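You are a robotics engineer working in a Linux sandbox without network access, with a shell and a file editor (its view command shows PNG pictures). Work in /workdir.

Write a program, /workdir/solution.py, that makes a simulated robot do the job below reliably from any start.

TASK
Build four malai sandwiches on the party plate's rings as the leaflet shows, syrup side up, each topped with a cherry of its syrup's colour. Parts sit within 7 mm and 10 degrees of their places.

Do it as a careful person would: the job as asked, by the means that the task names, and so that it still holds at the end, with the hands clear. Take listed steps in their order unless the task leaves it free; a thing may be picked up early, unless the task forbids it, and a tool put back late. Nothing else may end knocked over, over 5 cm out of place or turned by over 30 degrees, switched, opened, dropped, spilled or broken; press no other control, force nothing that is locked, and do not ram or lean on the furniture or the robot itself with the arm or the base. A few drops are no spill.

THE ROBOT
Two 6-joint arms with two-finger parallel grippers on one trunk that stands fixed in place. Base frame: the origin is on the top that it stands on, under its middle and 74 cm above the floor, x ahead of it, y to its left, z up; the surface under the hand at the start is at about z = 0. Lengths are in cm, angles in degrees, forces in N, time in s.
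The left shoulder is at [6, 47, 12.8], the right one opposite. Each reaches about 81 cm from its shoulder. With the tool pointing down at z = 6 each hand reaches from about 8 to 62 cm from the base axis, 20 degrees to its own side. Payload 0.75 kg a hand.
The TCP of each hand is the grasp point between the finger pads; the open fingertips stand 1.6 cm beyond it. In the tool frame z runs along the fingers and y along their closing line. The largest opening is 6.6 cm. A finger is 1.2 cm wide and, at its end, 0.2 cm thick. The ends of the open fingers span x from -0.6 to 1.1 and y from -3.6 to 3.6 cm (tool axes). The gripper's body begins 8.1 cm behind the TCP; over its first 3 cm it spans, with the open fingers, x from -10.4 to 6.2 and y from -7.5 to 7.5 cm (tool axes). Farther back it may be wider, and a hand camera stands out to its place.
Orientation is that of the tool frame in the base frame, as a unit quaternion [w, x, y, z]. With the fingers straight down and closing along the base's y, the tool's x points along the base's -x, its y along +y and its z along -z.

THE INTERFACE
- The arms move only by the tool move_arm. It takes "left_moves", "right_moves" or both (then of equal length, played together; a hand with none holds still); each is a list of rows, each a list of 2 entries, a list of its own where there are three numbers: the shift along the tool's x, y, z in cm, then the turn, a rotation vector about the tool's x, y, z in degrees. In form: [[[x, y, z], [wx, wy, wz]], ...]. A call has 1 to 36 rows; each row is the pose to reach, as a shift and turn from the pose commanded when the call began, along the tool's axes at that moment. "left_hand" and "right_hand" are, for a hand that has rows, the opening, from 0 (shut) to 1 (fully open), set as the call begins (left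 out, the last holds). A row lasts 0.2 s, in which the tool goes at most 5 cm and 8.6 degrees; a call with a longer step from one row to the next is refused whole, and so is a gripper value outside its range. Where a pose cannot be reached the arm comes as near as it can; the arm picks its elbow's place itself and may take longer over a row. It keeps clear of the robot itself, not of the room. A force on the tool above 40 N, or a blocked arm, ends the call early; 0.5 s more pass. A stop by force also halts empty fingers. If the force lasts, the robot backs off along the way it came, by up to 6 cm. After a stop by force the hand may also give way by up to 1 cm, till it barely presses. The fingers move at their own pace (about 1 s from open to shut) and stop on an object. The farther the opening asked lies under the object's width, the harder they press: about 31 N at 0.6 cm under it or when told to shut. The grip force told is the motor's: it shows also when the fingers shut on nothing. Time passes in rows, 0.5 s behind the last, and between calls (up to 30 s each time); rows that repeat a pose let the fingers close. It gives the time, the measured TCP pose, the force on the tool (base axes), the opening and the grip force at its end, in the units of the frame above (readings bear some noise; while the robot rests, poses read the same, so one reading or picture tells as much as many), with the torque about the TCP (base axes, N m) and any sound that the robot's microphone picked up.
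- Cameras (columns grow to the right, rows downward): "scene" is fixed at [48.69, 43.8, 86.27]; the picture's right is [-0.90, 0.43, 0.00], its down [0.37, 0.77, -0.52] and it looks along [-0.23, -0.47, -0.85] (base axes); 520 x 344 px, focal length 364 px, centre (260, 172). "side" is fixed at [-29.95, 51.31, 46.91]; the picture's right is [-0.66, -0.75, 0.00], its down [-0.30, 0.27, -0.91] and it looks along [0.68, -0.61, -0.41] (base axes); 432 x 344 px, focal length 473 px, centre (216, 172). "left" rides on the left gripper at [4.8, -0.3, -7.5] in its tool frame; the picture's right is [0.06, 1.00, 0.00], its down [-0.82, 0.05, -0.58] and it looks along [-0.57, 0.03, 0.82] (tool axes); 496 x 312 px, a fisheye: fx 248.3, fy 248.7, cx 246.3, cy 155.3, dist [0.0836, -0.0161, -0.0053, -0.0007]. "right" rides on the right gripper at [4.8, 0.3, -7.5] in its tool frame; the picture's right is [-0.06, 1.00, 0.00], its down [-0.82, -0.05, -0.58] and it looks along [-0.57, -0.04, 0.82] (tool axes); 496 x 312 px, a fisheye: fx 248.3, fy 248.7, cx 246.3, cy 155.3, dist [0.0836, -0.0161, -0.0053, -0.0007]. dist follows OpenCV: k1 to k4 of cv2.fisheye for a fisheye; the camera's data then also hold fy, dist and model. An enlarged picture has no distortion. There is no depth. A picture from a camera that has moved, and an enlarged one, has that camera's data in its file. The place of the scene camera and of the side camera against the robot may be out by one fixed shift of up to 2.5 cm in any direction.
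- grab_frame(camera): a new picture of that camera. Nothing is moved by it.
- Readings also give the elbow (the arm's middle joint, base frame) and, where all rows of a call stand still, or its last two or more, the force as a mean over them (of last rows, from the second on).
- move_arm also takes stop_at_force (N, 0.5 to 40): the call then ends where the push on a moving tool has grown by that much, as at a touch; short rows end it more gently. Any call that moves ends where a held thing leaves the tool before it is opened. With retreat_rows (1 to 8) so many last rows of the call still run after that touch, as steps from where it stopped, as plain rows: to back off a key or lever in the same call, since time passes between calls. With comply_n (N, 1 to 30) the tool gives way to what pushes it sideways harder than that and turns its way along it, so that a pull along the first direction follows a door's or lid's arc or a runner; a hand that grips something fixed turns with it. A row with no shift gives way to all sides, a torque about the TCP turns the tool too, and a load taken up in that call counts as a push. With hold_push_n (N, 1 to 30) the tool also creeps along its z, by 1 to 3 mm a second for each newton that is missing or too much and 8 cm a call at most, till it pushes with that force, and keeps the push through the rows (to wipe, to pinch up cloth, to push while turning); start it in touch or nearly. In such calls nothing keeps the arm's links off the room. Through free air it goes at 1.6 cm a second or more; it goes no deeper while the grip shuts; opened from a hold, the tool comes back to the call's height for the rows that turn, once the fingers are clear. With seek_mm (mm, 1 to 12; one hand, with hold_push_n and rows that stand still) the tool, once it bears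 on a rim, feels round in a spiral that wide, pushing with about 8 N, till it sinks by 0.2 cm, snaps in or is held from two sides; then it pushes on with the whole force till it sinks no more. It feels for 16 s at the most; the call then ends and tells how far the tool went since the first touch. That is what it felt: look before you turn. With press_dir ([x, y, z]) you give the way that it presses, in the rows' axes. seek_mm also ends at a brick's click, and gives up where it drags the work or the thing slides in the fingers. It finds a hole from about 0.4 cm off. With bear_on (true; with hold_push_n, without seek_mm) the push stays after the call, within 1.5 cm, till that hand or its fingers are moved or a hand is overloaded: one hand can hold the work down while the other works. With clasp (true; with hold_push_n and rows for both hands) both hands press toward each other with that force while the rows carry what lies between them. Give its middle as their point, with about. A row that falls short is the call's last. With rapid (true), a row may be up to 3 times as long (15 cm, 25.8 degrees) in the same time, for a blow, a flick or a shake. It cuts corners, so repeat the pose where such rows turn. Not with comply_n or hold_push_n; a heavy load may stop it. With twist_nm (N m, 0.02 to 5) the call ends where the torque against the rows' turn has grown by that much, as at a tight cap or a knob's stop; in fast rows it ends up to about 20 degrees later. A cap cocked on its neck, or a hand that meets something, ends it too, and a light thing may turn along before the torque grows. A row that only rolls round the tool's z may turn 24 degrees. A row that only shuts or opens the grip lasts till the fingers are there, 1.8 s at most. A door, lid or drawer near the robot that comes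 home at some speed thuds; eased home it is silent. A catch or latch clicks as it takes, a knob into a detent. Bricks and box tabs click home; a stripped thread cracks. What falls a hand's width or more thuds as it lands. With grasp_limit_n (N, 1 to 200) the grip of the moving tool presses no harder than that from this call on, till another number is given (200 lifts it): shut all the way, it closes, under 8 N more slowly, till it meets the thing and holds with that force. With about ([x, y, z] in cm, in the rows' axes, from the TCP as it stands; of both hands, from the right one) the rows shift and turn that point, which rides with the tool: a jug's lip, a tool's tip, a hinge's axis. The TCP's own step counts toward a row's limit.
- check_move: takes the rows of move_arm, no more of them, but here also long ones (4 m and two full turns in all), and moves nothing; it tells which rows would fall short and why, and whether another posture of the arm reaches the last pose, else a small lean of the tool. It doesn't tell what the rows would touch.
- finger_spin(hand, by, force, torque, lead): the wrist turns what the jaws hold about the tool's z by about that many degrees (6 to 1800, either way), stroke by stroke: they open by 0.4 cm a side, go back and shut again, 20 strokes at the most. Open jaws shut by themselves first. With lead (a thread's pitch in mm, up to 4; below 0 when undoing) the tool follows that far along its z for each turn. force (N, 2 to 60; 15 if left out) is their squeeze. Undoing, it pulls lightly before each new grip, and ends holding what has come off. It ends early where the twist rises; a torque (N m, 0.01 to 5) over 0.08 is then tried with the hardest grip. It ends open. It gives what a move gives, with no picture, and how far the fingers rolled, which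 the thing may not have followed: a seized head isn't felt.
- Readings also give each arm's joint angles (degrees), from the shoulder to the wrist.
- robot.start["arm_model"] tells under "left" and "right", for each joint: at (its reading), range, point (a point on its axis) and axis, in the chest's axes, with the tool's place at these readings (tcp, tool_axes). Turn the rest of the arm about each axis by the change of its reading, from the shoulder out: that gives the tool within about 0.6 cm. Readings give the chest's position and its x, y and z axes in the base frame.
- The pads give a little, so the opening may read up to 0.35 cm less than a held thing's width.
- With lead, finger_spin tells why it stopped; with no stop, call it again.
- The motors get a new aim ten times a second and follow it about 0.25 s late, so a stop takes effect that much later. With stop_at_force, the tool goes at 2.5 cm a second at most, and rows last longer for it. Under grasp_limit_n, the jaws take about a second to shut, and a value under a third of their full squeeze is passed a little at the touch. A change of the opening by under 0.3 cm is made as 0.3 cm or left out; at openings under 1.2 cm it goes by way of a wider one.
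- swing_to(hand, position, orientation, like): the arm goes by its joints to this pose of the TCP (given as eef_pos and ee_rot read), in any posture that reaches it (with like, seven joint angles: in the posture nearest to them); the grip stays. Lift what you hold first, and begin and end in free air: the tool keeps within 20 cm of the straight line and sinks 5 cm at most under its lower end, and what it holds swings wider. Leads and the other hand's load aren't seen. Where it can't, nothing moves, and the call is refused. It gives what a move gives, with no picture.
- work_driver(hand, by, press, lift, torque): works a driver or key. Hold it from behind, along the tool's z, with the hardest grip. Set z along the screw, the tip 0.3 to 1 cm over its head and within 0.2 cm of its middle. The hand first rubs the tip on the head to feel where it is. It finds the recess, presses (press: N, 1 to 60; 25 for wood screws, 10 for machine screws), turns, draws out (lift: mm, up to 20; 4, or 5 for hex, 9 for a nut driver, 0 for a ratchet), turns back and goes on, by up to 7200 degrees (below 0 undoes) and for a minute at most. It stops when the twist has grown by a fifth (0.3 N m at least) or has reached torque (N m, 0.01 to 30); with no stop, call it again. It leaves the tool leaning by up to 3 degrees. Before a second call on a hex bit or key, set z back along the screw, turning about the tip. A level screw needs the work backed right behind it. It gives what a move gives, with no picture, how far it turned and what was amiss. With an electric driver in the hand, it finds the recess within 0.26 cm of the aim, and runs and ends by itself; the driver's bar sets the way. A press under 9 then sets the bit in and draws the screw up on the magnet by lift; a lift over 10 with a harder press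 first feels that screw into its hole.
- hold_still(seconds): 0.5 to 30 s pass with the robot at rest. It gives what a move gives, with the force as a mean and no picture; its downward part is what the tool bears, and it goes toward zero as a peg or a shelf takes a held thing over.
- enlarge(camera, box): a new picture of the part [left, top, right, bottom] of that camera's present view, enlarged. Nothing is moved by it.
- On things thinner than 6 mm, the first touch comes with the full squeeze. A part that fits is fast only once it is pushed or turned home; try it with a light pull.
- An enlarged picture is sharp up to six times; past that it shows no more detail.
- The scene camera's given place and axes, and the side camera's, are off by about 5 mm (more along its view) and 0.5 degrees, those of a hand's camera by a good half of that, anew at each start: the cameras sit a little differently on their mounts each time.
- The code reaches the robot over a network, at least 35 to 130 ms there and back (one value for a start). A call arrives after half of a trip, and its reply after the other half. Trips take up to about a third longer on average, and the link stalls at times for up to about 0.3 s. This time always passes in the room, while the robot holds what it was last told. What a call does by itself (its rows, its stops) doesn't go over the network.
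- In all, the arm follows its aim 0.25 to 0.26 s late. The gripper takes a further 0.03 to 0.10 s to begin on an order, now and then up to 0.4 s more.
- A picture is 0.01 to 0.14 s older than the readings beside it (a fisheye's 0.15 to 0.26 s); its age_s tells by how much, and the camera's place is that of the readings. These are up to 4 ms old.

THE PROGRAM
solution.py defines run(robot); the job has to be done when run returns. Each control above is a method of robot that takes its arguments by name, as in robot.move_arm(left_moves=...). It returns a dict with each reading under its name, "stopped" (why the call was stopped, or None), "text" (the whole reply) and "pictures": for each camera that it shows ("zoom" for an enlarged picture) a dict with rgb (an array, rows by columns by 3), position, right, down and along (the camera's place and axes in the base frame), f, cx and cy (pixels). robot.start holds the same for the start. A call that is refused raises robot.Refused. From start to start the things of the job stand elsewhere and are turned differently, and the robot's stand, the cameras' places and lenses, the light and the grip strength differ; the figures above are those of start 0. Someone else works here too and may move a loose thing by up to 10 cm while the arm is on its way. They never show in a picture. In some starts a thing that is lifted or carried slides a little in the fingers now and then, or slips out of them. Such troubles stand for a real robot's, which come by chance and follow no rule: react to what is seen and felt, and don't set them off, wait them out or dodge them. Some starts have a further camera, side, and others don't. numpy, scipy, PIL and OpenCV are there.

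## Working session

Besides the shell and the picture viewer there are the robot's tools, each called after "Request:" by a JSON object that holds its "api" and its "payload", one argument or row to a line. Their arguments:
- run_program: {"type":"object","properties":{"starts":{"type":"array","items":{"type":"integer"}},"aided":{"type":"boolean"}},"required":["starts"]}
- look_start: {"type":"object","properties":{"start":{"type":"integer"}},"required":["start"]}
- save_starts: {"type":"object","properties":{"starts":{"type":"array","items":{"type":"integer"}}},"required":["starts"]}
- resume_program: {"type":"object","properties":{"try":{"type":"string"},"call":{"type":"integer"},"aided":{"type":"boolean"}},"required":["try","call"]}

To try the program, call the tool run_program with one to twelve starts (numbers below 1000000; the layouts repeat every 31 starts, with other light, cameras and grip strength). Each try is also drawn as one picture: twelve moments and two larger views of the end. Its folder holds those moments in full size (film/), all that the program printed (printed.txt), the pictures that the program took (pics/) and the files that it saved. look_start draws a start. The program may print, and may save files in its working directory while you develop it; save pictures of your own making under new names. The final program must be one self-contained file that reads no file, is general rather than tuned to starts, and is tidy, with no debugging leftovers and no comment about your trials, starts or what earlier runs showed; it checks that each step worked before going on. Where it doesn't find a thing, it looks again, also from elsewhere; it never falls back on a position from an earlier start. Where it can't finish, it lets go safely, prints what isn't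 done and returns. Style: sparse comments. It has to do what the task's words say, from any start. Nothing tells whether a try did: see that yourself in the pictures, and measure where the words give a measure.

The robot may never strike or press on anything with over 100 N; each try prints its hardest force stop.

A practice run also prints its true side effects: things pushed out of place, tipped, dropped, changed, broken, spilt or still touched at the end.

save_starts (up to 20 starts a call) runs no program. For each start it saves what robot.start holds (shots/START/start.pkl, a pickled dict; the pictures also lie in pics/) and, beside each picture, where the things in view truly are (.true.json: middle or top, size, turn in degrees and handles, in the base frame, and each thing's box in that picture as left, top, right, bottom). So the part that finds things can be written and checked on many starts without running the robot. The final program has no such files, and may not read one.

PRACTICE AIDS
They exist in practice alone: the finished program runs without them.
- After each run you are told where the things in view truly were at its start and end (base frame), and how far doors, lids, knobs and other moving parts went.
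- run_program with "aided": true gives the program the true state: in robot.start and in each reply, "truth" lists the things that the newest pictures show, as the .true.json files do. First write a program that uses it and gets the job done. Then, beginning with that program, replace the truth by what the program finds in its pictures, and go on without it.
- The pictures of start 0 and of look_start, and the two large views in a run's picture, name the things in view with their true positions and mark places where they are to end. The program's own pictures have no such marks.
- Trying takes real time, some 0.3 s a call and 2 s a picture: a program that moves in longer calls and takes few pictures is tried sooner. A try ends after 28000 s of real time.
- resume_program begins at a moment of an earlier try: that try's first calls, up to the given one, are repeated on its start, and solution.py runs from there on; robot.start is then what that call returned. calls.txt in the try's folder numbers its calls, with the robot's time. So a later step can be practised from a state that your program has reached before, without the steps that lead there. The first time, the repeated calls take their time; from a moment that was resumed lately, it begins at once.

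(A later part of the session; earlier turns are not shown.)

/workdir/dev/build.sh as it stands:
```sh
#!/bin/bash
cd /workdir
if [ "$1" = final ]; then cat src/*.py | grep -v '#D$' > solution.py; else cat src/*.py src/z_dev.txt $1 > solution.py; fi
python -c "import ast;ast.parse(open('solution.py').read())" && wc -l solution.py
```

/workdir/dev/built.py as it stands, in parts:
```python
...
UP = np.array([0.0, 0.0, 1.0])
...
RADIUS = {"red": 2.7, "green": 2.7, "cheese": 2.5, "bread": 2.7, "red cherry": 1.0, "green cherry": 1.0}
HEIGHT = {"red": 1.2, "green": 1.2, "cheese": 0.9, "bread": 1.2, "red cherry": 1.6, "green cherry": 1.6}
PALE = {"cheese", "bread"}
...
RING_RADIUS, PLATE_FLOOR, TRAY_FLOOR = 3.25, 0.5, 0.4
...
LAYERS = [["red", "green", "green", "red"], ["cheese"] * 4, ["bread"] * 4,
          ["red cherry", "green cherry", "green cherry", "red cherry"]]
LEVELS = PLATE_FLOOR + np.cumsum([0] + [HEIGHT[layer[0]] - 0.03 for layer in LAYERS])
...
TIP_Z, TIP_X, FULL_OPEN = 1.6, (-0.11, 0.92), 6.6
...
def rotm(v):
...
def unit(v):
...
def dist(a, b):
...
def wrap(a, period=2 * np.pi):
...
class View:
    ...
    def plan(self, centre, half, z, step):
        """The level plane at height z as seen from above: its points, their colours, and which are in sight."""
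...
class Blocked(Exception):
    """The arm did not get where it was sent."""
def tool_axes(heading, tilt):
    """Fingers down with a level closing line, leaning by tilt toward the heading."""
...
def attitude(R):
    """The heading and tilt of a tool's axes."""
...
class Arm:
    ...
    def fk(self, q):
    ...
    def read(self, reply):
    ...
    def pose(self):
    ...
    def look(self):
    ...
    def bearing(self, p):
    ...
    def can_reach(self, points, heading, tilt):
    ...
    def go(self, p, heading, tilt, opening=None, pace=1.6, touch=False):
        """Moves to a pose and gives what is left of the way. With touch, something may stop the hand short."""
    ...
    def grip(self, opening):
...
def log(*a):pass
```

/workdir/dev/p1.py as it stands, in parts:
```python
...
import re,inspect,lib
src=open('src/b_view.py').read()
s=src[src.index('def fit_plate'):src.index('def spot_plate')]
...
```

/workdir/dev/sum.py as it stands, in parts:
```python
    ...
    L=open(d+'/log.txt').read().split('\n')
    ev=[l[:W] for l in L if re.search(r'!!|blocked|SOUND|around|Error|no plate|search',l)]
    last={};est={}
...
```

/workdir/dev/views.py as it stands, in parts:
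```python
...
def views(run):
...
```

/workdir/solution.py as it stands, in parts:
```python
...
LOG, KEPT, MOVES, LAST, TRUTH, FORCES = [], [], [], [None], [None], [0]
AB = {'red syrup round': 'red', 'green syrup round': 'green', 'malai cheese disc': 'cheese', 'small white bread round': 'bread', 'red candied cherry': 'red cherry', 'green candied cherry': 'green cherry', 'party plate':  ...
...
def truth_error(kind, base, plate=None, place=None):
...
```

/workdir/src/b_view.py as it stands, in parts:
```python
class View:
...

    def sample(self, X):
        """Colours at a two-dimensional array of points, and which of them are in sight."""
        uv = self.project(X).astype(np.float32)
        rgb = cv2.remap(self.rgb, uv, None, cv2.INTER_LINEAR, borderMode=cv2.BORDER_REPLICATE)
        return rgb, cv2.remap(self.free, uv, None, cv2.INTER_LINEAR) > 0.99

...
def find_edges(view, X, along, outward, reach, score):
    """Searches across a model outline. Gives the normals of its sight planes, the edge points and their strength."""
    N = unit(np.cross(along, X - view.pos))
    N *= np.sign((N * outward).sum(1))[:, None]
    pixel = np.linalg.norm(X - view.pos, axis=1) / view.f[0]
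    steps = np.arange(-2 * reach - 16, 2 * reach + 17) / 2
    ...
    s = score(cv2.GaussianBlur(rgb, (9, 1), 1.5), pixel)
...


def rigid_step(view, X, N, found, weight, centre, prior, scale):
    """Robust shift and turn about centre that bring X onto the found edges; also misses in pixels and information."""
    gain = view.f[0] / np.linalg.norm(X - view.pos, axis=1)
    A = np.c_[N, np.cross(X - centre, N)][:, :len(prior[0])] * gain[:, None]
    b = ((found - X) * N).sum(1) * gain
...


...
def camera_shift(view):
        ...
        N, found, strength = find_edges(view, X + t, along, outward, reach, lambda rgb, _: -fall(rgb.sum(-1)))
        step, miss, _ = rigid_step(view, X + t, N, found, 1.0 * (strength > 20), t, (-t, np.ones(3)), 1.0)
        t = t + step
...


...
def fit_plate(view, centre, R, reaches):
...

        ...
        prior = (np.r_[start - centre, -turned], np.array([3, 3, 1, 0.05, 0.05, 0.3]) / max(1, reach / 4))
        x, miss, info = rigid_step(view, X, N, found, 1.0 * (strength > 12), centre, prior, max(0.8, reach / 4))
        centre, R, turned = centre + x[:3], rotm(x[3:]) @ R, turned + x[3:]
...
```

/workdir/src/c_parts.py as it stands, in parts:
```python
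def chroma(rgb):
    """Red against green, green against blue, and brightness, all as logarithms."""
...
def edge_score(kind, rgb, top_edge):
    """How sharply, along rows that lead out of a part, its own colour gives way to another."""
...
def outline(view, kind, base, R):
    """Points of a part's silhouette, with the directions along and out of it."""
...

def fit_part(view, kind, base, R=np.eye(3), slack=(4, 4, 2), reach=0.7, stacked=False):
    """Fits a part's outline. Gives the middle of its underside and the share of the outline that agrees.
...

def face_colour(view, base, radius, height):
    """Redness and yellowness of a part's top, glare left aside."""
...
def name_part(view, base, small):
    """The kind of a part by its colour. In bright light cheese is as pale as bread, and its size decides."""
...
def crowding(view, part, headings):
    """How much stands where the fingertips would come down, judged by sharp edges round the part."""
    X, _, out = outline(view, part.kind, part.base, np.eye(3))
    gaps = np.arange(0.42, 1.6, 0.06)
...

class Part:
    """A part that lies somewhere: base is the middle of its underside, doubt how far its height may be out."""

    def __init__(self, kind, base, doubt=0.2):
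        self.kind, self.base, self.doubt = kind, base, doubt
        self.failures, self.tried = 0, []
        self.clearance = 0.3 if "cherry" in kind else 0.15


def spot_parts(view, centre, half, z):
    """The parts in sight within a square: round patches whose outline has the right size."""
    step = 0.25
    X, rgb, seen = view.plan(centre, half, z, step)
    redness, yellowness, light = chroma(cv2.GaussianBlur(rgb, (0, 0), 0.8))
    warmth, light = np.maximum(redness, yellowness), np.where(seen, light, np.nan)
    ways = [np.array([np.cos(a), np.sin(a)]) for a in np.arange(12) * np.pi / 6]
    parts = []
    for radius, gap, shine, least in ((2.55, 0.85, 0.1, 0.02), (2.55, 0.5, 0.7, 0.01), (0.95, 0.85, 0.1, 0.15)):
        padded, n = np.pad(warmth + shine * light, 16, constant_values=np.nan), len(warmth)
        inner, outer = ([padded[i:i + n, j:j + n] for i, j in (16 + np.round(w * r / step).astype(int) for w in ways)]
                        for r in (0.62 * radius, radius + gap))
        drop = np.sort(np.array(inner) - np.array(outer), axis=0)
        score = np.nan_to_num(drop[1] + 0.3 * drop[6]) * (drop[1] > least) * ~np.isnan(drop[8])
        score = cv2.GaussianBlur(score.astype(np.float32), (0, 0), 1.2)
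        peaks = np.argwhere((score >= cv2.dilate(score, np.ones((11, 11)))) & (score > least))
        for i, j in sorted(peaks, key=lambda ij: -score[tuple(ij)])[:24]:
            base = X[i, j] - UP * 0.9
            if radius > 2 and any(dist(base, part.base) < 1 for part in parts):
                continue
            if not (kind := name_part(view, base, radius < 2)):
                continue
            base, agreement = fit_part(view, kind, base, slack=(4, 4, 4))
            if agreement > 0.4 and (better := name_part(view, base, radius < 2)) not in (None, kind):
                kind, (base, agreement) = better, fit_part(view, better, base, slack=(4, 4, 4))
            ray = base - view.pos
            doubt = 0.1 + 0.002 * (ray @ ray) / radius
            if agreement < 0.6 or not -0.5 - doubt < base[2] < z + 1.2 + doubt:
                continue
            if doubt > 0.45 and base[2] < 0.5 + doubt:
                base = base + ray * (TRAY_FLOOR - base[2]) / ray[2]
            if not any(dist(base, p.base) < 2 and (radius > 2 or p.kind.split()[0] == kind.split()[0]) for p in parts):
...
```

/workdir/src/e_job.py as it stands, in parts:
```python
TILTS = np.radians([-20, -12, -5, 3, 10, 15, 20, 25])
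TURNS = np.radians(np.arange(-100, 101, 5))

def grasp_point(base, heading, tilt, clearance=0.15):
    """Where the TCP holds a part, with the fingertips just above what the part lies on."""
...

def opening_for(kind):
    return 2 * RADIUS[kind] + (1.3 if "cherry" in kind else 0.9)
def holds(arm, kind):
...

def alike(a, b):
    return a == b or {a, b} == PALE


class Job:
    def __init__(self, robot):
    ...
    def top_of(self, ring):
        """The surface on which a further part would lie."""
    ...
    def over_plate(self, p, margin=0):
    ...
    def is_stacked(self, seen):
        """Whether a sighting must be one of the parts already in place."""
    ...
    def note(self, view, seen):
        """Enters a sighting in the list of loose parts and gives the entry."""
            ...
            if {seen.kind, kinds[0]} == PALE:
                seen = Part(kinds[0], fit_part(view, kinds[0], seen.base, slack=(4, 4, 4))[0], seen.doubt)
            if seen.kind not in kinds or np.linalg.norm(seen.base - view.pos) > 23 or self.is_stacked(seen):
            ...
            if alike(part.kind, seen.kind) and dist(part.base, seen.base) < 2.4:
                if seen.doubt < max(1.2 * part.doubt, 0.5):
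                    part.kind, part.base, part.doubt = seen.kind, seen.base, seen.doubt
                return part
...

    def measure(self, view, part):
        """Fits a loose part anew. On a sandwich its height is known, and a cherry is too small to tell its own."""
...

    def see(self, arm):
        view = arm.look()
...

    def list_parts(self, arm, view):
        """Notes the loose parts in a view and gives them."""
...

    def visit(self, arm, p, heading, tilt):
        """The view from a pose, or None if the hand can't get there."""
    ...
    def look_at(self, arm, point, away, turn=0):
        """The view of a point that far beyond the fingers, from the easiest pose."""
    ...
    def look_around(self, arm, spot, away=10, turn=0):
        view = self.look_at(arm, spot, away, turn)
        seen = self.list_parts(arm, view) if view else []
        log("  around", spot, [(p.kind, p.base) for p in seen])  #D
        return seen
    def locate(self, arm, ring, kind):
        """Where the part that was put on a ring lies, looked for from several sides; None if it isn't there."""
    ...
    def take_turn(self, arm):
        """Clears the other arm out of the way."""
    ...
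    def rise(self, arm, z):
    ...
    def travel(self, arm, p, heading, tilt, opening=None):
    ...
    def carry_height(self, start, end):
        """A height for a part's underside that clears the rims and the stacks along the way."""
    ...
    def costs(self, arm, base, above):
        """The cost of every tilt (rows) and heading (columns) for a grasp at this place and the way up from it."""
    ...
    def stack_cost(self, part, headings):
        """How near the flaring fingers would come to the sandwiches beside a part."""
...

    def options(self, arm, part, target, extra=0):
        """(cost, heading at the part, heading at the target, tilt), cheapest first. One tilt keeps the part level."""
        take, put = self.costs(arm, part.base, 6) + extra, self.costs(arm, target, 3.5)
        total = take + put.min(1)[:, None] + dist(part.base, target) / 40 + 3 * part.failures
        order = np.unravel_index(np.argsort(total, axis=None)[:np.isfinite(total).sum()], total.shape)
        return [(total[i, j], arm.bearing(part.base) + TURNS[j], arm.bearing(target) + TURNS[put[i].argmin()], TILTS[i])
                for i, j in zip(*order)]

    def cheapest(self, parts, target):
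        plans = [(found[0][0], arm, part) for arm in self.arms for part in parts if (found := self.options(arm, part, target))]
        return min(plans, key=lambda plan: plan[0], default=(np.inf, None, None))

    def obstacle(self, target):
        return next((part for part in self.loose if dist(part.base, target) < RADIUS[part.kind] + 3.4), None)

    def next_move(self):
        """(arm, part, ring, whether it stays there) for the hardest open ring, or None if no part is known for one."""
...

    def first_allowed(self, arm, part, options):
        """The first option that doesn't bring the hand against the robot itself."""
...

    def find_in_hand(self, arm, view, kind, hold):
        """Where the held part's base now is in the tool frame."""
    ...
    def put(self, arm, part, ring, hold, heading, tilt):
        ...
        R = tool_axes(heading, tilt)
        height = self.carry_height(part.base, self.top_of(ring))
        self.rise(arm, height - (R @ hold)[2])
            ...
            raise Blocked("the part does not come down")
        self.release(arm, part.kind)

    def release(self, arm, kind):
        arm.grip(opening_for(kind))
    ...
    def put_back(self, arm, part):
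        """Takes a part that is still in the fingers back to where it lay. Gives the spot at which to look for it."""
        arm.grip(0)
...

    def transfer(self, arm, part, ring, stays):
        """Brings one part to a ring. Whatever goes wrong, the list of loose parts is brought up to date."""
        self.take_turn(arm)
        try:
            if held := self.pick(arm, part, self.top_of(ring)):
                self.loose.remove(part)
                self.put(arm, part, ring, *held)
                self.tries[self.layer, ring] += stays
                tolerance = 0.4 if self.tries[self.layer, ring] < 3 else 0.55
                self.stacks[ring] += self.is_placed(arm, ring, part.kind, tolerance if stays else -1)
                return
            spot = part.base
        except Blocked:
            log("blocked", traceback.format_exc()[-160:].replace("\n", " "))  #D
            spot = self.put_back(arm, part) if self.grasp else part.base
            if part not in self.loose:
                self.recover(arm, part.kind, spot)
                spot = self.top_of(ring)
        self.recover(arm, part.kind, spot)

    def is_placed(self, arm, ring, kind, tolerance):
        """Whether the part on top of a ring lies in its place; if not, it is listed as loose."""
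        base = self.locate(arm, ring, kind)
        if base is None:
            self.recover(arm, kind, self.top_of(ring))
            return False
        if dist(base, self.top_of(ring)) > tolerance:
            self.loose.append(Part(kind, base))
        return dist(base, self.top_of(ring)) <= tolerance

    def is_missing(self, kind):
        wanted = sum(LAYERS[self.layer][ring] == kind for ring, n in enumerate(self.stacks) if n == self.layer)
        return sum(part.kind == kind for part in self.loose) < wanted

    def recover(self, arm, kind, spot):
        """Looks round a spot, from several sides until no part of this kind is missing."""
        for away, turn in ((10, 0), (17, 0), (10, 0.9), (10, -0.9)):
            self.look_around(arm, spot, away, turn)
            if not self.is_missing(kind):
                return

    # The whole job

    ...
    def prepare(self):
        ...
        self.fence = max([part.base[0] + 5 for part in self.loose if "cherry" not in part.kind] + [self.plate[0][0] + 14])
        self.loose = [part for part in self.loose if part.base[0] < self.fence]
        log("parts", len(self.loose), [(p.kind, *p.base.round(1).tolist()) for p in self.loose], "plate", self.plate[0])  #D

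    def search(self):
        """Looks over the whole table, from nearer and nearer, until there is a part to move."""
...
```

```bash
cd /workdir && python - <<'EOF'
def sub(f,a,b,n=1):
    s=open(f).read(); assert s.count(a)>=1,(f,a); open(f,'w').write(s.replace(a,b) if n==0 else s.replace(a,b,n))
f='src/b_view.py'
sub(f,'''    def sample(self, X):''','''    def scale(self, X):
        """Pixels to the centimetre at these points."""
        return self.f[0] / np.linalg.norm(X - self.pos, axis=-1)

    def sample(self, X):''')
sub(f,'pixel = np.linalg.norm(X - view.pos, axis=1) / view.f[0]','pixel = 1 / view.scale(X)')
sub(f,'def rigid_step(view, X, N,','def rigid_step(gain, X, N,')
sub(f,'''    gain = view.f[0] / np.linalg.norm(X - view.pos, axis=1)
''','')
sub(f,'rigid_step(view, X + t,','rigid_step(view.scale(X + t), X + t,')
sub(f,'rigid_step(view, X, N, found, 1.0','rigid_step(view.scale(X), X, N, found, 1.0')
f='src/c_parts.py'
s=open(f).read()
a=s.index('def fit_part(');b=s.index('def face_colour')
s=s[:a]+'''def part_edges(view, kind, base, R, reach, far_side=False):
    """The edges within reach of a part's outline, as rigid_step takes them."""
    X, along, out = outline(view, kind, base, R)
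    top_edge = np.clip(0.5 + 4 * (unit(X - view.pos) * out).sum(1), 0, 1)
    used = top_edge >= 0.6 * far_side
    X, along, out, top_edge = X[used], along[used], out[used], top_edge[used, None]
    span = max(2, int(reach * view.scale(base) + 0.5))
    N, found, strength = find_edges(view, X, along, out, span, lambda rgb, _: edge_score(kind, rgb, top_edge))
    return view.scale(X), X, N, found, np.clip(strength / (np.percentile(strength, 40) + 3), 0, 1) ** 2 * (strength > 3)


def agreement_of(edges, miss):
    return np.mean((edges[-1] > 0.1) & (np.abs(miss) < np.clip(0.08 * edges[0].mean(), 0.8, 1.8)))


def fit_part(view, kind, base, R=np.eye(3), slack=(4, 4, 2), reach=0.7, stacked=False):
    """Fits a part's outline. Gives the middle of its underside and the share of the outline that agrees.

    A stacked part keeps its height, and its near side, where the layers below show, is left out.
    """
    start, slack = base, np.array((2, 2, 0.02) if stacked else slack)
    for near in reach * np.array([1, 0.6, 0.3, 0.2, 0.1]):
        edges = part_edges(view, kind, base, R, near, stacked and kind in PALE)
        x, miss, _ = rigid_step(*edges, base, (start - base, slack), max(1.2, near * view.scale(base) / 3))
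        base = base + x
    return base, agreement_of(edges, miss)


def fit_leaning(views, kind, base):
    """Fits the place and the lean of a part to one or more views. Gives its base, its axes and the agreement."""
    leans = [] if "cherry" in kind else [0.4 * np.array([np.cos(a), np.sin(a), 0]) for a in np.arange(5) * 0.4 * np.pi]
    slack = np.repeat([1, 0.1 if leans else 0.001], 3)
    fits = []
    for lean in [np.zeros(3)] + leans:
        R = rotm(lean)
        at = base + UP - R[:, 2]
        for near in (1.2, 0.9, 0.6, 0.4, 0.25, 0.15, 0.1, 0.1):
            edges = [np.concatenate(a) for a in zip(*(part_edges(view, kind, at, R, near) for view in views))]
            x, miss, _ = rigid_step(*edges, at, (np.zeros(6), slack), max(1.2, near * edges[0].mean() / 3))
            at, R = at + x[:3], rotm(x[3:]) @ R
        lean = np.arccos(min(R[2, 2], 1))
        if lean < 0.9 and at[2] - RADIUS[kind] * np.sin(lean) > -0.7:
            fits.append((at, rotm(lean * unit(np.cross(UP, R[:, 2]))), agreement_of(edges, miss)))
    return max(fits, key=lambda fit: fit[2] + 0.3 * fit[1][2, 2], default=(base, np.eye(3), 0))


'''+s[b:]
open(f,'w').write(s)
EOF
cat > dev/l1.py <<'EOF'
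from views import *
import time
V=views('015_start13')
def show(ids,b):
    t=time.time();at,R,ag=fit_leaning([V[i] for i in ids],'green',np.array(b))
    print(ids,'centre',at+.6*R[:,2],'n',R[:,2],'tilt %.0f'%np.degrees(np.arccos(R[2,2])),'%.2f'%ag,'%.2fs'%(time.time()-t))
for ids in([32],[33],[43],[47],[52],[32,43],[32,47],[32,43,47],[32,33,43,47,52]):
    show(ids,[27.2,7.3,.9]);show(ids,[26.5,6.5,.5])
print(fit_part(V[32],'green',np.array([27,7,1.]),slack=(4,4,4)),fit_part(V[43],'green',np.array([27,7,1.]),slack=(4,4,4)))
EOF
python dev/l1.py; python dev/e1.py 009_start31 011_start30 | cut -c1-150
```

```text
[32] centre [26.69  7.3   2.02] n [0.03 0.55 0.83] tilt 34 0.91 0.06s
[32] centre [26.69  7.3   2.02] n [0.03 0.55 0.83] tilt 34 0.91 0.08s
[33] centre [26.71  7.21  1.9 ] n [0.02 0.56 0.83] tilt 34 0.95 0.06s
[33] centre [26.7   7.22  1.92] n [0.02 0.55 0.83] tilt 34 0.97 0.05s
[43] centre [26.73  7.42  1.95] n [-0.37  0.    0.93] tilt 22 0.95 0.05s
[43] centre [26.73  7.41  1.91] n [-0.37  0.    0.93] tilt 22 0.95 0.05s
[47] centre [26.58  7.03  1.74] n [-0.    0.51  0.86] tilt 31 1.00 0.05s
[47] centre [26.58  7.04  1.74] n [-0.    0.51  0.86] tilt 31 1.00 0.05s
[52] centre [26.47  7.36  2.34] n [0.06 0.53 0.85] tilt 32 0.59 0.06s
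[52] centre [26.71  7.26  1.96] n [0.04 0.53 0.84] tilt 32 0.61 0.05s
[32, 43] centre [26.67  7.31  2.  ] n [0.03 0.55 0.83] tilt 34 0.91 0.10s
[32, 43] centre [26.67  7.31  2.  ] n [0.03 0.55 0.83] tilt 34 0.91 0.10s
[32, 47] centre [26.68  7.29  2.03] n [0.02 0.55 0.83] tilt 34 0.92 0.09s
[32, 47] centre [26.68  7.29  2.03] n [0.01 0.55 0.83] tilt 34 0.91 0.09s
[32, 43, 47] centre [26.67  7.3   2.03] n [0.02 0.56 0.83] tilt 34 0.89 0.14s
[32, 43, 47] centre [26.67  7.3   2.03] n [0.02 0.56 0.83] tilt 34 0.89 0.15s
[32, 33, 43, 47, 52] centre [26.68  7.26  1.97] n [0.03 0.55 0.83] tilt 33 0.79 0.22s
[32, 33, 43, 47, 52] centre [26.68  7.26  1.97] n [0.03 0.55 0.83] tilt 33 0.79 0.23s
(array([27.11,  7.12, -0.48]), np.float64(0.4375)) (array([26.7 ,  7.36,  1.1 ]), np.float64(0.59375))
('bread', False) 59 mean [ 0.08 -0.    0.  ] sd [0.08 0.04 0.  ] max [0.44 0.09 0.  ] ag [0.37 0.81 0.95] worst 88.0 88.0
('bread', np.True_) 14 mean [ 0.11  0.04 -0.08] sd [0.04 0.06 0.07] max [0.15 0.17 0.18] ag [0.58 0.61 0.71] worst 123.0 82.0
('cheese', False) 24 mean [-0.09  0.02 -0.  ] sd [0.04 0.03 0.  ] max [0.18 0.07 0.  ] ag [0.89 0.9  1.  ] worst 43.0 63.0
('cheese', np.True_) 10 mean [-0.03  0.02  0.09] sd [0.07 0.04 0.05] max [0.19 0.09 0.18] ag [0.66 0.67 0.76] worst 41.0 41.0
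('cherry', False) 23 mean [ 0.04  0.   -0.  ] sd [0.06 0.06 0.  ] max [0.17 0.09 0.01] ag [0.89 1.   1.  ] worst 148.0 141.0
('cherry', np.True_) 8 mean [ 0.01  0.01 -0.01] sd [0.05 0.08 0.04] max [0.08 0.13 0.08] ag [0.55 0.56 0.58] worst 98.0 131.0
('syrup', False) 25 mean [ 0.04 -0.02 -0.  ] sd [0.06 0.06 0.  ] max [0.15 0.12 0.01] ag [0.64 0.83 0.94] worst 36.0 30.0
('syrup', np.True_) 8 mean [-0.1  -0.    0.14] sd [0.06 0.05 0.08] max [0.17 0.1  0.3 ] ag [0.7  0.71 0.73] worst 29.0 21.0
```

```bash
cd /workdir && python - <<'EOF'
def sub(f,a,b,n=1):
    s=open(f).read(); assert s.count(a)>=1,(f,a); open(f,'w').write(s.replace(a,b) if n==0 else s.replace(a,b,n))
f='src/c_parts.py'
s=open(f).read()
a=s.index('class Part:')
s=s[:a]+'''class Part:
    """A part that lies somewhere: base is the middle of its underside, doubt how far its height may be out."""

    def __init__(self, kind, base, doubt=0.2, axes=np.eye(3)):
        self.kind, self.base, self.doubt, self.axes = kind, base, doubt, axes
        self.floor, self.clearance = TRAY_FLOOR, 0.3 if "cherry" in kind else 0.15
        self.may_lean = True
        self.failures, self.tried = 0, []

    def lean(self):
        return np.arccos(min(self.axes[2, 2], 1))

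    def slope(self, heading):
        """How steeply the part rises toward a heading."""
        return -np.arcsin(self.axes[0, 2] * np.cos(heading) + self.axes[1, 2] * np.sin(heading))

    def grasp_point(self, heading, tilt, above=0):
        """Where the TCP holds the part, with the fingertips just above its underside."""
        R = tool_axes(heading, tilt - self.slope(heading))
        lowest = min((R @ [x, 0, TIP_Z])[2] for x in TIP_X)
        pad = R @ [0.3, 0, TIP_Z - 0.4]
        return self.base + self.axes @ [-pad[0], -pad[1], self.clearance + above - lowest]

    def watch_point(self, heading, tilt):
        return self.grasp_point(heading, tilt) - 6.5 * tool_axes(heading, tilt)[:, 2]


def round_patches(view, centre, half, z):
    """Patches at about this height that are warmer or brighter than all round them, and whether they are small."""
    step = 0.25
    X, rgb, seen = view.plan(centre, half, z + 0.9, step)
    redness, yellowness, light = chroma(cv2.GaussianBlur(rgb, (0, 0), 0.8))
    warmth, light = np.maximum(redness, yellowness), np.where(seen, light, np.nan)
    ways = [np.array([np.cos(a), np.sin(a)]) for a in np.arange(12) * np.pi / 6]
    for radius, gap, shine, least in ((2.55, 0.85, 0.1, 0.02), (2.55, 0.5, 0.7, 0.01), (0.95, 0.85, 0.1, 0.15)):
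        padded, n = np.pad(warmth + shine * light, 16, constant_values=np.nan), len(warmth)
        inner, outer = ([padded[i:i + n, j:j + n] for i, j in (16 + np.round(w * r / step).astype(int) for w in ways)]
                        for r in (0.62 * radius, radius + gap))
        drop = np.sort(np.array(inner) - np.array(outer), axis=0)
        score = np.nan_to_num(drop[1] + 0.3 * drop[6]) * (drop[1] > least) * ~np.isnan(drop[8])
        score = cv2.GaussianBlur(score.astype(np.float32), (0, 0), 1.2)
        peaks = np.argwhere((score >= cv2.dilate(score, np.ones((11, 11)))) & (score > least))
        for i, j in sorted(peaks, key=lambda ij: -score[tuple(ij)])[:24]:
            yield X[i, j] - UP * 0.9, radius < 2


def spot_parts(view, centre, half, z, lost=()):
    """The parts in sight within a square: patches whose outline has the right size. Those of a lost kind may lean."""
    parts = []
    for rough, small in round_patches(view, centre, half, z):
        if not small and any(dist(rough, part.base) < 1 for part in parts):
            continue
        if not (kind := name_part(view, rough, small)):
            continue
        axes, (base, agreement) = np.eye(3), fit_part(view, kind, rough, slack=(4, 4, 4))
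        if agreement > 0.4 and (better := name_part(view, base, small)) not in (None, kind):
            kind, (base, agreement) = better, fit_part(view, better, base, slack=(4, 4, 4))
        ray = base - view.pos
        doubt = 0.1 + 0.002 * (ray @ ray) / RADIUS[kind]
        if agreement < 0.6 or not -0.5 - doubt < base[2] < z + 2.1 + doubt:
            kind = next((other for other in lost if alike(kind, other)), None)
            if small or kind is None:
                continue
            base, axes, agreement = fit_leaning([view], kind, rough)
            if agreement < 0.65 or base[2] > z + 3:
                continue
        elif doubt > 0.45 and base[2] < 0.5 + doubt:
            base = base + ray * (TRAY_FLOOR - base[2]) / ray[2]
        if not any(dist(base, part.base) < 2 and (not small or part.kind in kind) for part in parts):
            parts.append(Part(kind, base, doubt, axes))
    return parts


'''
s=s.replace("X, _, out = outline(view, part.kind, part.base, np.eye(3))","X, _, out = outline(view, part.kind, part.base, part.axes)")
s='''def alike(a, b):
    return a == b or {a, b} == PALE


'''+s
open(f,'w').write(s)

f='src/e_job.py'
s=open(f).read()
s=s[:s.index('def grasp_point(')]+s[s.index('def opening_for'):]
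s=s.replace('''def alike(a, b):
    return a == b or {a, b} == PALE


''','')
open(f,'w').write(s)
sub(f,'''                seen = Part(kinds[0], fit_part(view, kinds[0], seen.base, slack=(4, 4, 4))[0], seen.doubt)''','''                seen.kind, seen.base = kinds[0], fit_part(view, kinds[0], seen.base, slack=(4, 4, 4))[0]''')
sub(f,'''                if seen.doubt < max(1.2 * part.doubt, 0.5):
''','''                if seen.doubt < max(1.2 * part.doubt, 0.5) and (part.may_lean or not seen.lean()):
''')
s=open(f).read()
a=s.index('    def measure(');b=s.index('    def see(')
s=s[:a]+'''    def stack_under(self, part):
        """The top of the sandwich on which a part lies, or None."""
        tops = [self.top_of(ring) for ring, n in enumerate(self.stacks) if n]
        return next((top for top in tops if dist(part.base, top) < 2.5), None)

    def measure(self, view, part):
        """Fits a loose part anew. On a sandwich its height is known, and a cherry is too small to tell its own."""
        top = self.stack_under(part)
        if top is None and "cherry" not in part.kind:
            return fit_part(view, part.kind, part.base, part.axes, reach=0.9)
        return fit_part(view, part.kind, np.r_[part.base[:2], part.floor if top is None else top[2]], stacked=True)

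'''+s[b:]
a=s.index('    def list_parts(');b=s.index('    def visit(')
s=s[:a]+'''    def lost_kinds(self):
        wanted = [kind for kind, n in zip(LAYERS[self.layer], self.stacks) if n == self.layer]
        return {kind for kind in wanted if sum(part.kind == kind for part in self.loose) < wanted.count(kind)}

    def list_parts(self, arm, view, lost=()):
        """Notes the loose parts in a view and gives them."""
        p = arm.pose()[0]
        heights = [TRAY_FLOOR, LEVELS[self.layer]] if self.layer and self.over_plate(p, 4) else [TRAY_FLOOR]
        seen = [part for z in heights for part in spot_parts(view, p, min(32, 8 + 1.2 * p[2]), z, lost)]
        return [part for part in dict.fromkeys(self.note(view, part) for part in seen) if part]

'''+s[b:]
s=s.replace("seen = self.list_parts(arm, view) if view else []","seen = self.list_parts(arm, view, self.lost_kinds()) if view else []")
s=s.replace('[(p.kind, p.base) for p in seen])  #D','[(p.kind, *p.base.round(1).tolist(), round(np.degrees(p.lean()))) for p in seen if p.kind in LAYERS[self.layer]])  #D')
a=s.index('    def options(');b=s.index('    def cheapest(')
s=s[:a]+'''    def options(self, arm, part, target, extra=0):
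        """(cost, attitude at the part, attitude at the target), cheapest first.

        The fingers close along a level line of the part, and the two tilts bring it down level.
        """
        headings, put_headings = arm.bearing(part.base) + TURNS, arm.bearing(target) + TURNS
        take = self.costs(arm, part.base, 6) + (part.slope(headings + np.pi / 2) / 0.08) ** 2 + extra
        put = self.costs(arm, target, 3.5)
        askew = TILTS[:, None, None] - part.slope(headings)[:, None] - TILTS
        total = take[..., None] + put.min(1) + (askew / (0.01 + 0.2 * part.lean())) ** 2
        best, total = total.argmin(2), total.min(2) + dist(part.base, target) / 40 + 3 * part.failures
        order = np.unravel_index(np.argsort(total, axis=None)[:min(60, np.isfinite(total).sum())], total.shape)
        return [(total[i, j], (headings[j], TILTS[i]), (put_headings[put[best[i, j]].argmin()], TILTS[best[i, j]]))
                for i, j in zip(*order)]

'''+s[b:]
a=s.index('    def first_allowed(');b=s.index('    def find_in_hand(')
s=s[:a]+'''    def choose_grasp(self, arm, part, target, extra=0):
        """The attitudes of the best option that doesn't bring the hand against the robot itself."""
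        nearer = 0.7 * unit((arm.shoulder - part.base) * [1, 1, 0])
        for _, take, put in self.options(arm, part, target, extra):
            way = [part.watch_point(*take) + nearer, part.grasp_point(*take) + nearer]
            if dist(part.base, arm.shoulder) > 26 or arm.can_reach(way, *take):
                return take, put
        raise Blocked("no grasp is in reach")

    # Picking and placing

    def check_part(self, arm, part, target):
        """Looks at a level part from near. Gives the view, or None if the part isn't there."""
        take, _ = self.choose_grasp(arm, part, target)
        self.travel(arm, part.watch_point(*take), *take, FULL_OPEN)
        view = self.see(arm)
        if part in self.list_parts(arm, view):
            return view
        base, agreement = self.measure(view, part)
        if agreement < 0.5 or np.linalg.norm(base - part.base) > 1.5 or self.is_stacked(Part(part.kind, base)):
            return None
        part.base = base
        return view if alike(name_part(view, base, "cherry" in part.kind), part.kind) else None

    def study_part(self, arm, part):
        """Measures a part's height and lean from three sides. Gives the last view, or None if the part isn't there."""
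        views = [view for turn in (-0.9, 0.9, 0) if (view := self.look_at(arm, part.base, 9, turn))]
        fits = [(*fit_leaning(views, kind, part.base), kind) for kind in RADIUS if views and alike(kind, part.kind)]
        base, axes, agreement, kind = max(fits, key=lambda fit: fit[2] + 0.1 * (fit[3] == part.kind), default=[0] * 4)
        log("  study", len(views), kind, base, "n", np.array(axes)[..., 2:].ravel(), [round(f[2], 2) for f in fits], truth_error(kind, base + 0.5 * HEIGHT[kind] * (axes[:, 2] - UP)))  #D
        if agreement < 0.45 or self.is_stacked(Part(kind, base)):
            return None
        part.kind, part.base, part.floor = kind, base, max(base[2], 0)
        part.axes = axes if axes[2, 2] < np.cos(0.1) else np.eye(3)
        return views[-1]

    def pick(self, arm, part, target):
        """Takes a part up. Gives where its base is in the tool frame and the attitude to put it down in, or None."""
        kind = part.kind
        part.failures += 1
        if part.may_lean and self.stack_under(part) is None:
            view = self.study_part(arm, part)
        else:
            view = self.check_part(arm, part, target)
        part.may_lean = True
        if view is None:
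            self.loose.remove(part)
        if view is None or part.kind != kind:
            return None
        headings = arm.bearing(part.base) + TURNS
        extra = 12 * crowding(view, part, headings) + self.stack_cost(part, headings)
        for failed in part.tried:
            extra += 4 * np.exp(-(wrap(headings - failed, np.pi) / 0.25) ** 2)
        take, put = self.choose_grasp(arm, part, target, extra)
        if dist(arm.pose()[0], part.watch_point(*take)) > 1.5 or abs(wrap(attitude(arm.pose()[1])[0] - take[0])) > 0.3:
            self.travel(arm, part.watch_point(*take), *take)
        for _ in range(4):
            arm.go(part.grasp_point(*take, HEIGHT[kind] + 1.2), *take, opening_for(kind), pace=1.0)
            base, agreement = self.measure(self.see(arm), part)
            log("  low", np.degrees(take), np.degrees(put), "crowd %.2f" % (extra[np.abs(headings - take[0]).argmin()] / 12), base, base - part.base, "%.2f" % agreement, truth_error(part.kind, base))  #D
            if agreement < 0.5:
                return None
            part.base = base
            if dist(part.grasp_point(*take, HEIGHT[kind] + 1.2), arm.pose()[0]) < 0.35:
                break
        part.tried.append(take[0])
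        if arm.go(part.grasp_point(*take), *take, pace=0.6, touch=True)[2] < -0.35:
            return None
        arm.grip(0)
        p, R = arm.pose()
        log("  grip", part.grasp_point(*take) - p, arm.width, LAST[0][arm.name + "_grip_force"])  #D
        if not holds(arm, kind):
            # Fingers that stall early have met the floor; fingers that shut have passed over the part.
            part.clearance = np.clip(part.clearance + 0.2 * np.sign(arm.width - 2 * RADIUS[kind]), -0.1, 0.55)
            arm.grip(opening_for(kind))
            return None
        self.grasp = p, *take
        return ((part.base - p) @ R) * [1, 0, 1], *put

'''+s[b:]
s=s.replace("height = self.carry_height(part.base, self.top_of(ring))","height = self.carry_height(part.base, self.top_of(ring)) + RADIUS[part.kind] * np.sin(part.lean())")
a=s.index('    def transfer(');b=s.index('    # The whole job')
s=s[:a]+'''    def transfer(self, arm, part, ring, stays):
        """Brings one part to a ring. Whatever goes wrong, the list of loose parts is brought up to date."""
        self.take_turn(arm)
        try:
            if held := self.pick(arm, part, self.top_of(ring)):
                self.loose.remove(part)
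                self.put(arm, part, ring, *held)
                self.tries[self.layer, ring] += stays
                tolerance = 0.4 if self.tries[self.layer, ring] < 3 else 0.55
                self.stacks[ring] += self.is_placed(arm, ring, part.kind, tolerance if stays else -1)
                return
        except Blocked:
            log("blocked", traceback.format_exc()[-100:].replace("\\n", " "))  #D
            if self.grasp:
                self.put_back(arm, part)
                here = arm.pose()[0]
                self.recover(arm, (here + 0.2 * (part.base - here)) * [1, 1, 0])
                self.look_around(arm, self.top_of(ring))
                return
        if part not in self.recover(arm, part.base) and part in self.loose:
            self.loose.remove(part)
            self.recover(arm, part.base)

    def is_placed(self, arm, ring, kind, tolerance):
        """Whether the part on top of a ring lies in its place; if not, it is listed as loose."""
        base = self.locate(arm, ring, kind)
        if base is None:
            self.recover(arm, self.top_of(ring))
            return False
        if dist(base, self.top_of(ring)) > tolerance:
            self.loose.append(Part(kind, base))
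            self.loose[-1].may_lean = False
        return dist(base, self.top_of(ring)) <= tolerance

    def recover(self, arm, spot):
        """Looks round a spot, from several sides until no part is lost. Gives the parts seen."""
        seen = []
        for away, turn in ((10, 0), (17, 0), (11, 1), (11, -1)):
            seen += self.look_around(arm, spot, away, turn)
            if not self.lost_kinds():
                break
        return seen

'''+s[b:]
s=s.replace('''        """Takes a part that is still in the fingers back to where it lay. Gives the spot at which to look for it."""''','''        """Takes a part that is still in the fingers back to where it lay, and opens them."""''')
s=s.replace('''        self.release(arm, part.kind)
        return arm.pose()[0] * [1, 1, 0]
''','''        self.release(arm, part.kind)
''')
s=s.replace('''        self.loose = [part for part in self.loose if part.base[0] < self.fence]
''','''        self.loose = [part for part in self.loose if part.base[0] < self.fence]
        for part in self.loose:
            part.may_lean = False
''')
open(f,'w').write(s)
EOF
cat > dev/drop.txt <<'EOF'


# stress test: drop parts on purpose on the way
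_put, RNG, DROPPED = Job.put, np.random.default_rng(), set()
def put(self, arm, part, ring, hold, heading, tilt):
    key = (self.layer, ring)
    if key in DROPPED or RNG.random() > DROP_P[self.layer]:
        DROPPED.add(key)
        return _put(self, arm, part, ring, hold, heading, tilt)
    DROPPED.add(key)
    R = tool_axes(heading, tilt)
    height = self.carry_height(part.base, self.top_of(ring))
    self.rise(arm, height - (R @ hold)[2])
    path = arm.path(np.r_[self.top_of(ring)[:2], height] - R @ hold, heading, tilt, 1.0)
    k = RNG.integers(len(path) // 6, len(path) * 5 // 6)
    def goto(q):
        p, A, _ = arm.fk(q + arm.state[:6]); p = p + np.r_[arm.shift, arm.state[6]]
        arm.go(p, *attitude(A)); return p
    p = goto(path[k])
    arm.grip(opening_for(part.kind) - .3)
    arm.look()
    T = min((t for t in TRUTH[0] if AB.get(t['name']) == part.kind), key=lambda t: dist(t['centre'], p), default=None)
    log('DROP', part.kind, 'at', p, 'rel plate', (p - self.plate[0])[:2], self.stacks, T and (T['centre'], T['tilt']))
    goto(path[min(k + 2, len(path) - 1)])
    raise Blocked('test drop')
Job.put = put
DROP_P = [.5, .5, .5, .5]
EOF
sed -i 's/around|Error/DROP|study|Error/' dev/sum.py; grep -n "re.search(r'!!" dev/sum.py; dev/build.sh dev/drop.txt
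```

```text
6:    ev=[l[:W] for l in L if re.search(r'!!|blocked|SOUND|DROP|study|Error|no plate|search',l)]
1270 solution.py
```

```bash
cd /workdir && python - <<'EOF'
f='src/e_job.py'
s=open(f).read()
s=s.replace('''        seen = self.list_parts(arm, view, self.lost_kinds()) if view else []
''','''        lost = self.lost_kinds() | {part.kind for part in self.loose if part.lean()}
        seen = self.list_parts(arm, view, lost) if view else []
''')
open(f,'w').write(s)
EOF
dev/build.sh dev/drop.txt; python -m pyflakes solution.py 2>/dev/null | head
```

```text
1271 solution.py
```

Request:
{"api": "run_program", "payload": {
  "starts": [2,3,4,5],
  "aided": true
}}

```text
start 2: the program ran to its end; ended at 1041 s after 632 calls; force stops 0; side effects: none; picture: runs/016_start2/film.png
truly, at the start (base frame, cm): party plate middle [34.9, -0.5, 0.9], turned 170.0 degrees; red syrup round middle [26.8, 34.6, 1.0], turned -92.0 degrees; malai cheese disc middle [17.2, -23.8, 0.5], turned -86.0 degrees; small white bread round middle [43.7, 34.1, 1.0], turned -92.0 degrees; red candied cherry middle [29.8, 18.9, 1.2], turned -92.0 degrees; green syrup round middle [35.2, 34.3, 1.0], turned -92.0 degrees; malai cheese disc middle [34.2, -37.8, 0.9], turned -90.0 degrees; small white bread round middle [43.5, 25.5, 1.0], turned -92.0 degrees; green candied cherry middle [38.8, 18.6, 1.2], turned -92.0 degrees; red syrup round middle [35.0, 25.7, 1.0], turned -92.0 degrees; malai cheese disc middle [34.2, -29.2, 0.9], turned -90.0 degrees; small white bread round middle [42.7, -37.8, 1.0], turned -90.0 degrees; red candied cherry middle [38.2, -22.2, 1.2], turned -90.0 degrees; green syrup round middle [26.5, 26.0, 1.0], turned -92.0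 degrees; malai cheese disc middle [25.5, -37.6, 0.9], turned -164.0 degrees; small white bread round middle [42.7, -29.2, 1.0], turned -90.0 degrees
truly, at the end (base frame, cm): party plate middle [35.1, -0.6, 0.9], turned 166.0 degrees; red syrup round middle [40.7, 3.0, 1.1], turned -109.0 degrees; malai cheese disc middle [31.6, 5.0, 2.1], turned -43.0 degrees; small white bread round middle [31.7, 5.0, 3.1], turned -153.0 degrees; red candied cherry middle [40.7, 2.9, 4.5], turned -98.0 degrees; green syrup round middle [38.3, -6.1, 1.1], turned -135.0 degrees; malai cheese disc middle [38.2, -6.5, 2.1], turned -104.0 degrees; small white bread round middle [38.4, -6.6, 3.1], turned -134.0 degrees; green candied cherry middle [31.6, 5.1, 4.5], turned 100.0 degrees; red syrup round middle [29.4, -4.0, 1.1], turned -133.0 degrees; malai cheese disc middle [40.9, 3.3, 2.1], turned -81.0 degrees; small white bread round middle [29.6, -4.1, 3.1], turned -40.0 degrees; red candied cherry middle [29.5, -4.3, 4.5], turned 63.0 degrees; green syrup round middle [31.4, 5.0, 1.1], turned -72.0 degrees; malai cheese disc middle [29.4, -4.0, 2.1], turned -130.0 degrees; small white bread round middle [40.9, 2.8, 3.1], turned -60.0 degrees
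views 185 moves 30 blocked 10 grip 21.3 [185] END [4, 4, 4, 4] t 1041.2

start 3: the program ran to its end; ended at 1452 s after 870 calls; force stops 0; side effects: none; picture: runs/016_start3/film.png
truly, at the start (base frame, cm): party plate middle [33.1, -10.1, 0.9], turned 85.0 degrees; red syrup round middle [26.5, 27.5, 1.0], turned -91.0 degrees; malai cheese disc middle [25.0, -36.5, 0.9], turned -18.0 degrees; small white bread round middle [43.5, 27.2, 1.0], turned -91.0 degrees; red candied cherry middle [29.8, 11.8, 1.2], turned -91.0 degrees; green syrup round middle [35.0, 27.3, 1.0], turned -91.0 degrees; malai cheese disc middle [34.6, -45.1, 0.9], turned -91.0 degrees; small white bread round middle [43.3, 18.6, 1.0], turned -91.0 degrees; green candied cherry middle [38.8, 11.7, 1.2], turned -91.0 degrees; red syrup round middle [34.8, 18.7, 1.0], turned -91.0 degrees; malai cheese disc middle [34.8, -36.5, 0.9], turned -91.0 degrees; small white bread round middle [43.1, -45.3, 1.0], turned -91.0 degrees; red candied cherry middle [38.9, -29.6, 1.2], turned -91.0 degrees; green syrup round middle [26.3, 18.9, 1.0], turned -91.0 degrees; malai cheese disc middle [6.6, -28.4, 0.5], turned 131.0 degrees; small white bread round middle [43.2, -36.7, 1.0], turned -91.0 degrees
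truly, at the end (base frame, cm): party plate middle [33.5, -10.1, 0.9], turned 86.0 degrees; red syrup round middle [38.5, -5.6, 1.1], turned -120.0 degrees; malai cheese disc middle [31.8, -16.5, 2.1], turned 59.0 degrees; small white bread round middle [43.5, 27.2, 1.0], turned -91.0 degrees; red candied cherry middle [29.8, 11.8, 1.2], turned -91.0 degrees; green syrup round middle [37.8, -15.2, 1.1], turned -116.0 degrees; malai cheese disc middle [38.4, -5.8, 2.1], turned -42.0 degrees; small white bread round middle [38.5, -5.9, 3.1], turned -113.0 degrees; green candied cherry middle [38.8, 11.7, 1.2], turned -91.0 degrees; red syrup round middle [31.6, -16.4, 1.1], turned -60.0 degrees; malai cheese disc middle [29.0, -5.2, 2.1], turned -46.0 degrees; small white bread round middle [37.7, -15.2, 3.1], turned 34.0 degrees; red candied cherry middle [38.9, -29.6, 1.2], turned -91.0 degrees; green syrup round middle [29.0, -4.9, 1.1], turned -19.0 degrees; malai cheese disc middle [37.9, -15.1, 2.1], turned 103.0 degrees; small white bread round middle [29.2, -5.0, 3.1], turned -29.0 degrees
Stopped: a part is not found or can't be taken
Not done: the far left sandwich lacks red cherry
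Not done: the far right sandwich lacks green cherry
Not done: the near left sandwich lacks green cherry
Not done: the near right sandwich lacks bread, red cherry
views 343 moves 26 blocked 4 grip 17.8 [343] END [3, 3, 3, 2] t 1452.1

start 4: the program ran to its end; ended at 1036 s after 611 calls; force stops 0; side effects: none; picture: runs/016_start4/film.png
truly, at the start (base frame, cm): party plate middle [33.7, -8.0, 0.9], turned -95.0 degrees; red syrup round middle [25.0, 27.1, 1.0], turned -86.0 degrees; malai cheese disc middle [26.1, -43.2, 0.9], turned -92.0 degrees; small white bread round middle [42.0, 28.2, 1.0], turned -86.0 degrees; red candied cherry middle [29.5, 11.8, 1.2], turned -86.0 degrees; green syrup round middle [33.5, 27.7, 1.0], turned -86.0 degrees; malai cheese disc middle [34.6, -43.4, 0.9], turned -92.0 degrees; small white bread round middle [42.5, 19.6, 1.0], turned -86.0 degrees; green candied cherry middle [38.5, 12.4, 1.2], turned -86.0 degrees; red syrup round middle [34.1, 19.1, 1.0], turned -86.0 degrees; malai cheese disc middle [34.8, -34.9, 0.9], turned -92.0 degrees; small white bread round middle [43.1, -43.7, 1.0], turned -92.0 degrees; red candied cherry middle [39.0, -28.0, 1.2], turned -92.0 degrees; green syrup round middle [25.6, 18.5, 1.0], turned -86.0 degrees; malai cheese disc middle [8.4, -28.0, 0.5], turned 11.0 degrees; small white bread round middle [43.3, -35.1, 1.0], turned -92.0 degrees
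truly, at the end (base frame, cm): party plate middle [33.8, -8.0, 0.9], turned -94.0 degrees; red syrup round middle [38.8, -3.6, 1.1], turned -109.0 degrees; malai cheese disc middle [38.8, -3.7, 2.1], turned -49.0 degrees; small white bread round middle [38.8, -3.8, 3.1], turned -106.0 degrees; red candied cherry middle [38.8, -3.7, 4.5], turned -83.0 degrees; green syrup round middle [38.3, -13.0, 1.1], turned 14.0 degrees; malai cheese disc middle [38.4, -12.9, 2.1], turned -135.0 degrees; small white bread round middle [29.3, -3.2, 3.1], turned -78.0 degrees; green candied cherry middle [29.4, -3.0, 4.7], turned 77.0 degrees; red syrup round middle [28.8, -12.1, 1.1], turned -60.0 degrees; malai cheese disc middle [30.7, -2.5, 2.1], turned -62.0 degrees; small white bread round middle [28.9, -12.2, 3.1], turned -44.0 degrees; red candied cherry middle [28.8, -12.3, 4.5], turned -98.0 degrees; green syrup round middle [30.5, -2.5, 1.1], turned -14.0 degrees; malai cheese disc middle [28.9, -12.4, 2.1], turned 36.0 degrees; small white bread round middle [38.2, -13.0, 3.1], turned -43.0 degrees
views 183 moves 26 blocked 7 grip 25.5 [183] END [4, 4, 4, 4] t 1035.9

start 5: the program ran to its end; ended at 1024 s after 585 calls; force stops 0; side effects: none; picture: runs/016_start5/film.png
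truly, at the start (base frame, cm): party plate middle [34.9, -6.5, 0.9], turned 11.0 degrees; red syrup round middle [25.7, 28.8, 1.0], turned -90.0 degrees; malai cheese disc middle [25.7, -42.8, 0.9], turned -90.0 degrees; small white bread round middle [42.7, 28.8, 1.0], turned -90.0 degrees; red candied cherry middle [29.2, 13.2, 1.2], turned -90.0 degrees; green syrup round middle [34.2, 28.8, 1.0], turned -90.0 degrees; malai cheese disc middle [34.2, -42.8, 0.9], turned -90.0 degrees; small white bread round middle [42.7, 20.2, 1.0], turned -90.0 degrees; green candied cherry middle [38.2, 13.2, 1.2], turned -90.0 degrees; red syrup round middle [34.2, 20.2, 1.0], turned -90.0 degrees; malai cheese disc middle [34.2, -34.2, 0.9], turned -90.0 degrees; small white bread round middle [42.7, -42.8, 1.0], turned -90.0 degrees; red candied cherry middle [38.2, -27.2, 1.2], turned -90.0 degrees; green syrup round middle [25.7, 20.2, 1.0], turned -90.0 degrees; malai cheese disc middle [14.3, -30.9, 0.5], turned 89.0 degrees; small white bread round middle [42.7, -34.2, 1.0], turned -90.0 degrees
truly, at the end (base frame, cm): party plate middle [35.0, -6.5, 0.9], turned 11.0 degrees; red syrup round middle [31.1, -11.9, 1.1], turned -74.0 degrees; malai cheese disc middle [31.1, -12.0, 2.1], turned -130.0 degrees; small white bread round middle [38.7, -1.1, 3.1], turned -106.0 degrees; red candied cherry middle [31.3, -12.0, 4.5], turned -144.0 degrees; green syrup round middle [29.4, -2.7, 1.1], turned -120.0 degrees; malai cheese disc middle [29.4, -2.9, 2.1], turned -37.0 degrees; small white bread round middle [29.4, -2.9, 3.1], turned -114.0 degrees; green candied cherry middle [29.5, -2.9, 4.5], turned -108.0 degrees; red syrup round middle [38.6, -0.9, 1.1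], turned -47.0 degrees; malai cheese disc middle [38.6, -1.1, 2.1], turned -61.0 degrees; small white bread round middle [31.1, -12.0, 3.1], turned -43.0 degrees; red candied cherry middle [38.6, -1.0, 4.5], turned -72.0 degrees; green syrup round middle [40.4, -10.1, 1.1], turned -56.0 degrees; malai cheese disc middle [40.5, -10.4, 2.1], turned 130.0 degrees; small white bread round middle [40.7, -10.4, 3.1], turned -131.0 degrees
views 176 moves 26 blocked 8 grip 25.7 [176] END [4, 4, 4, 4] t 1023.8
```

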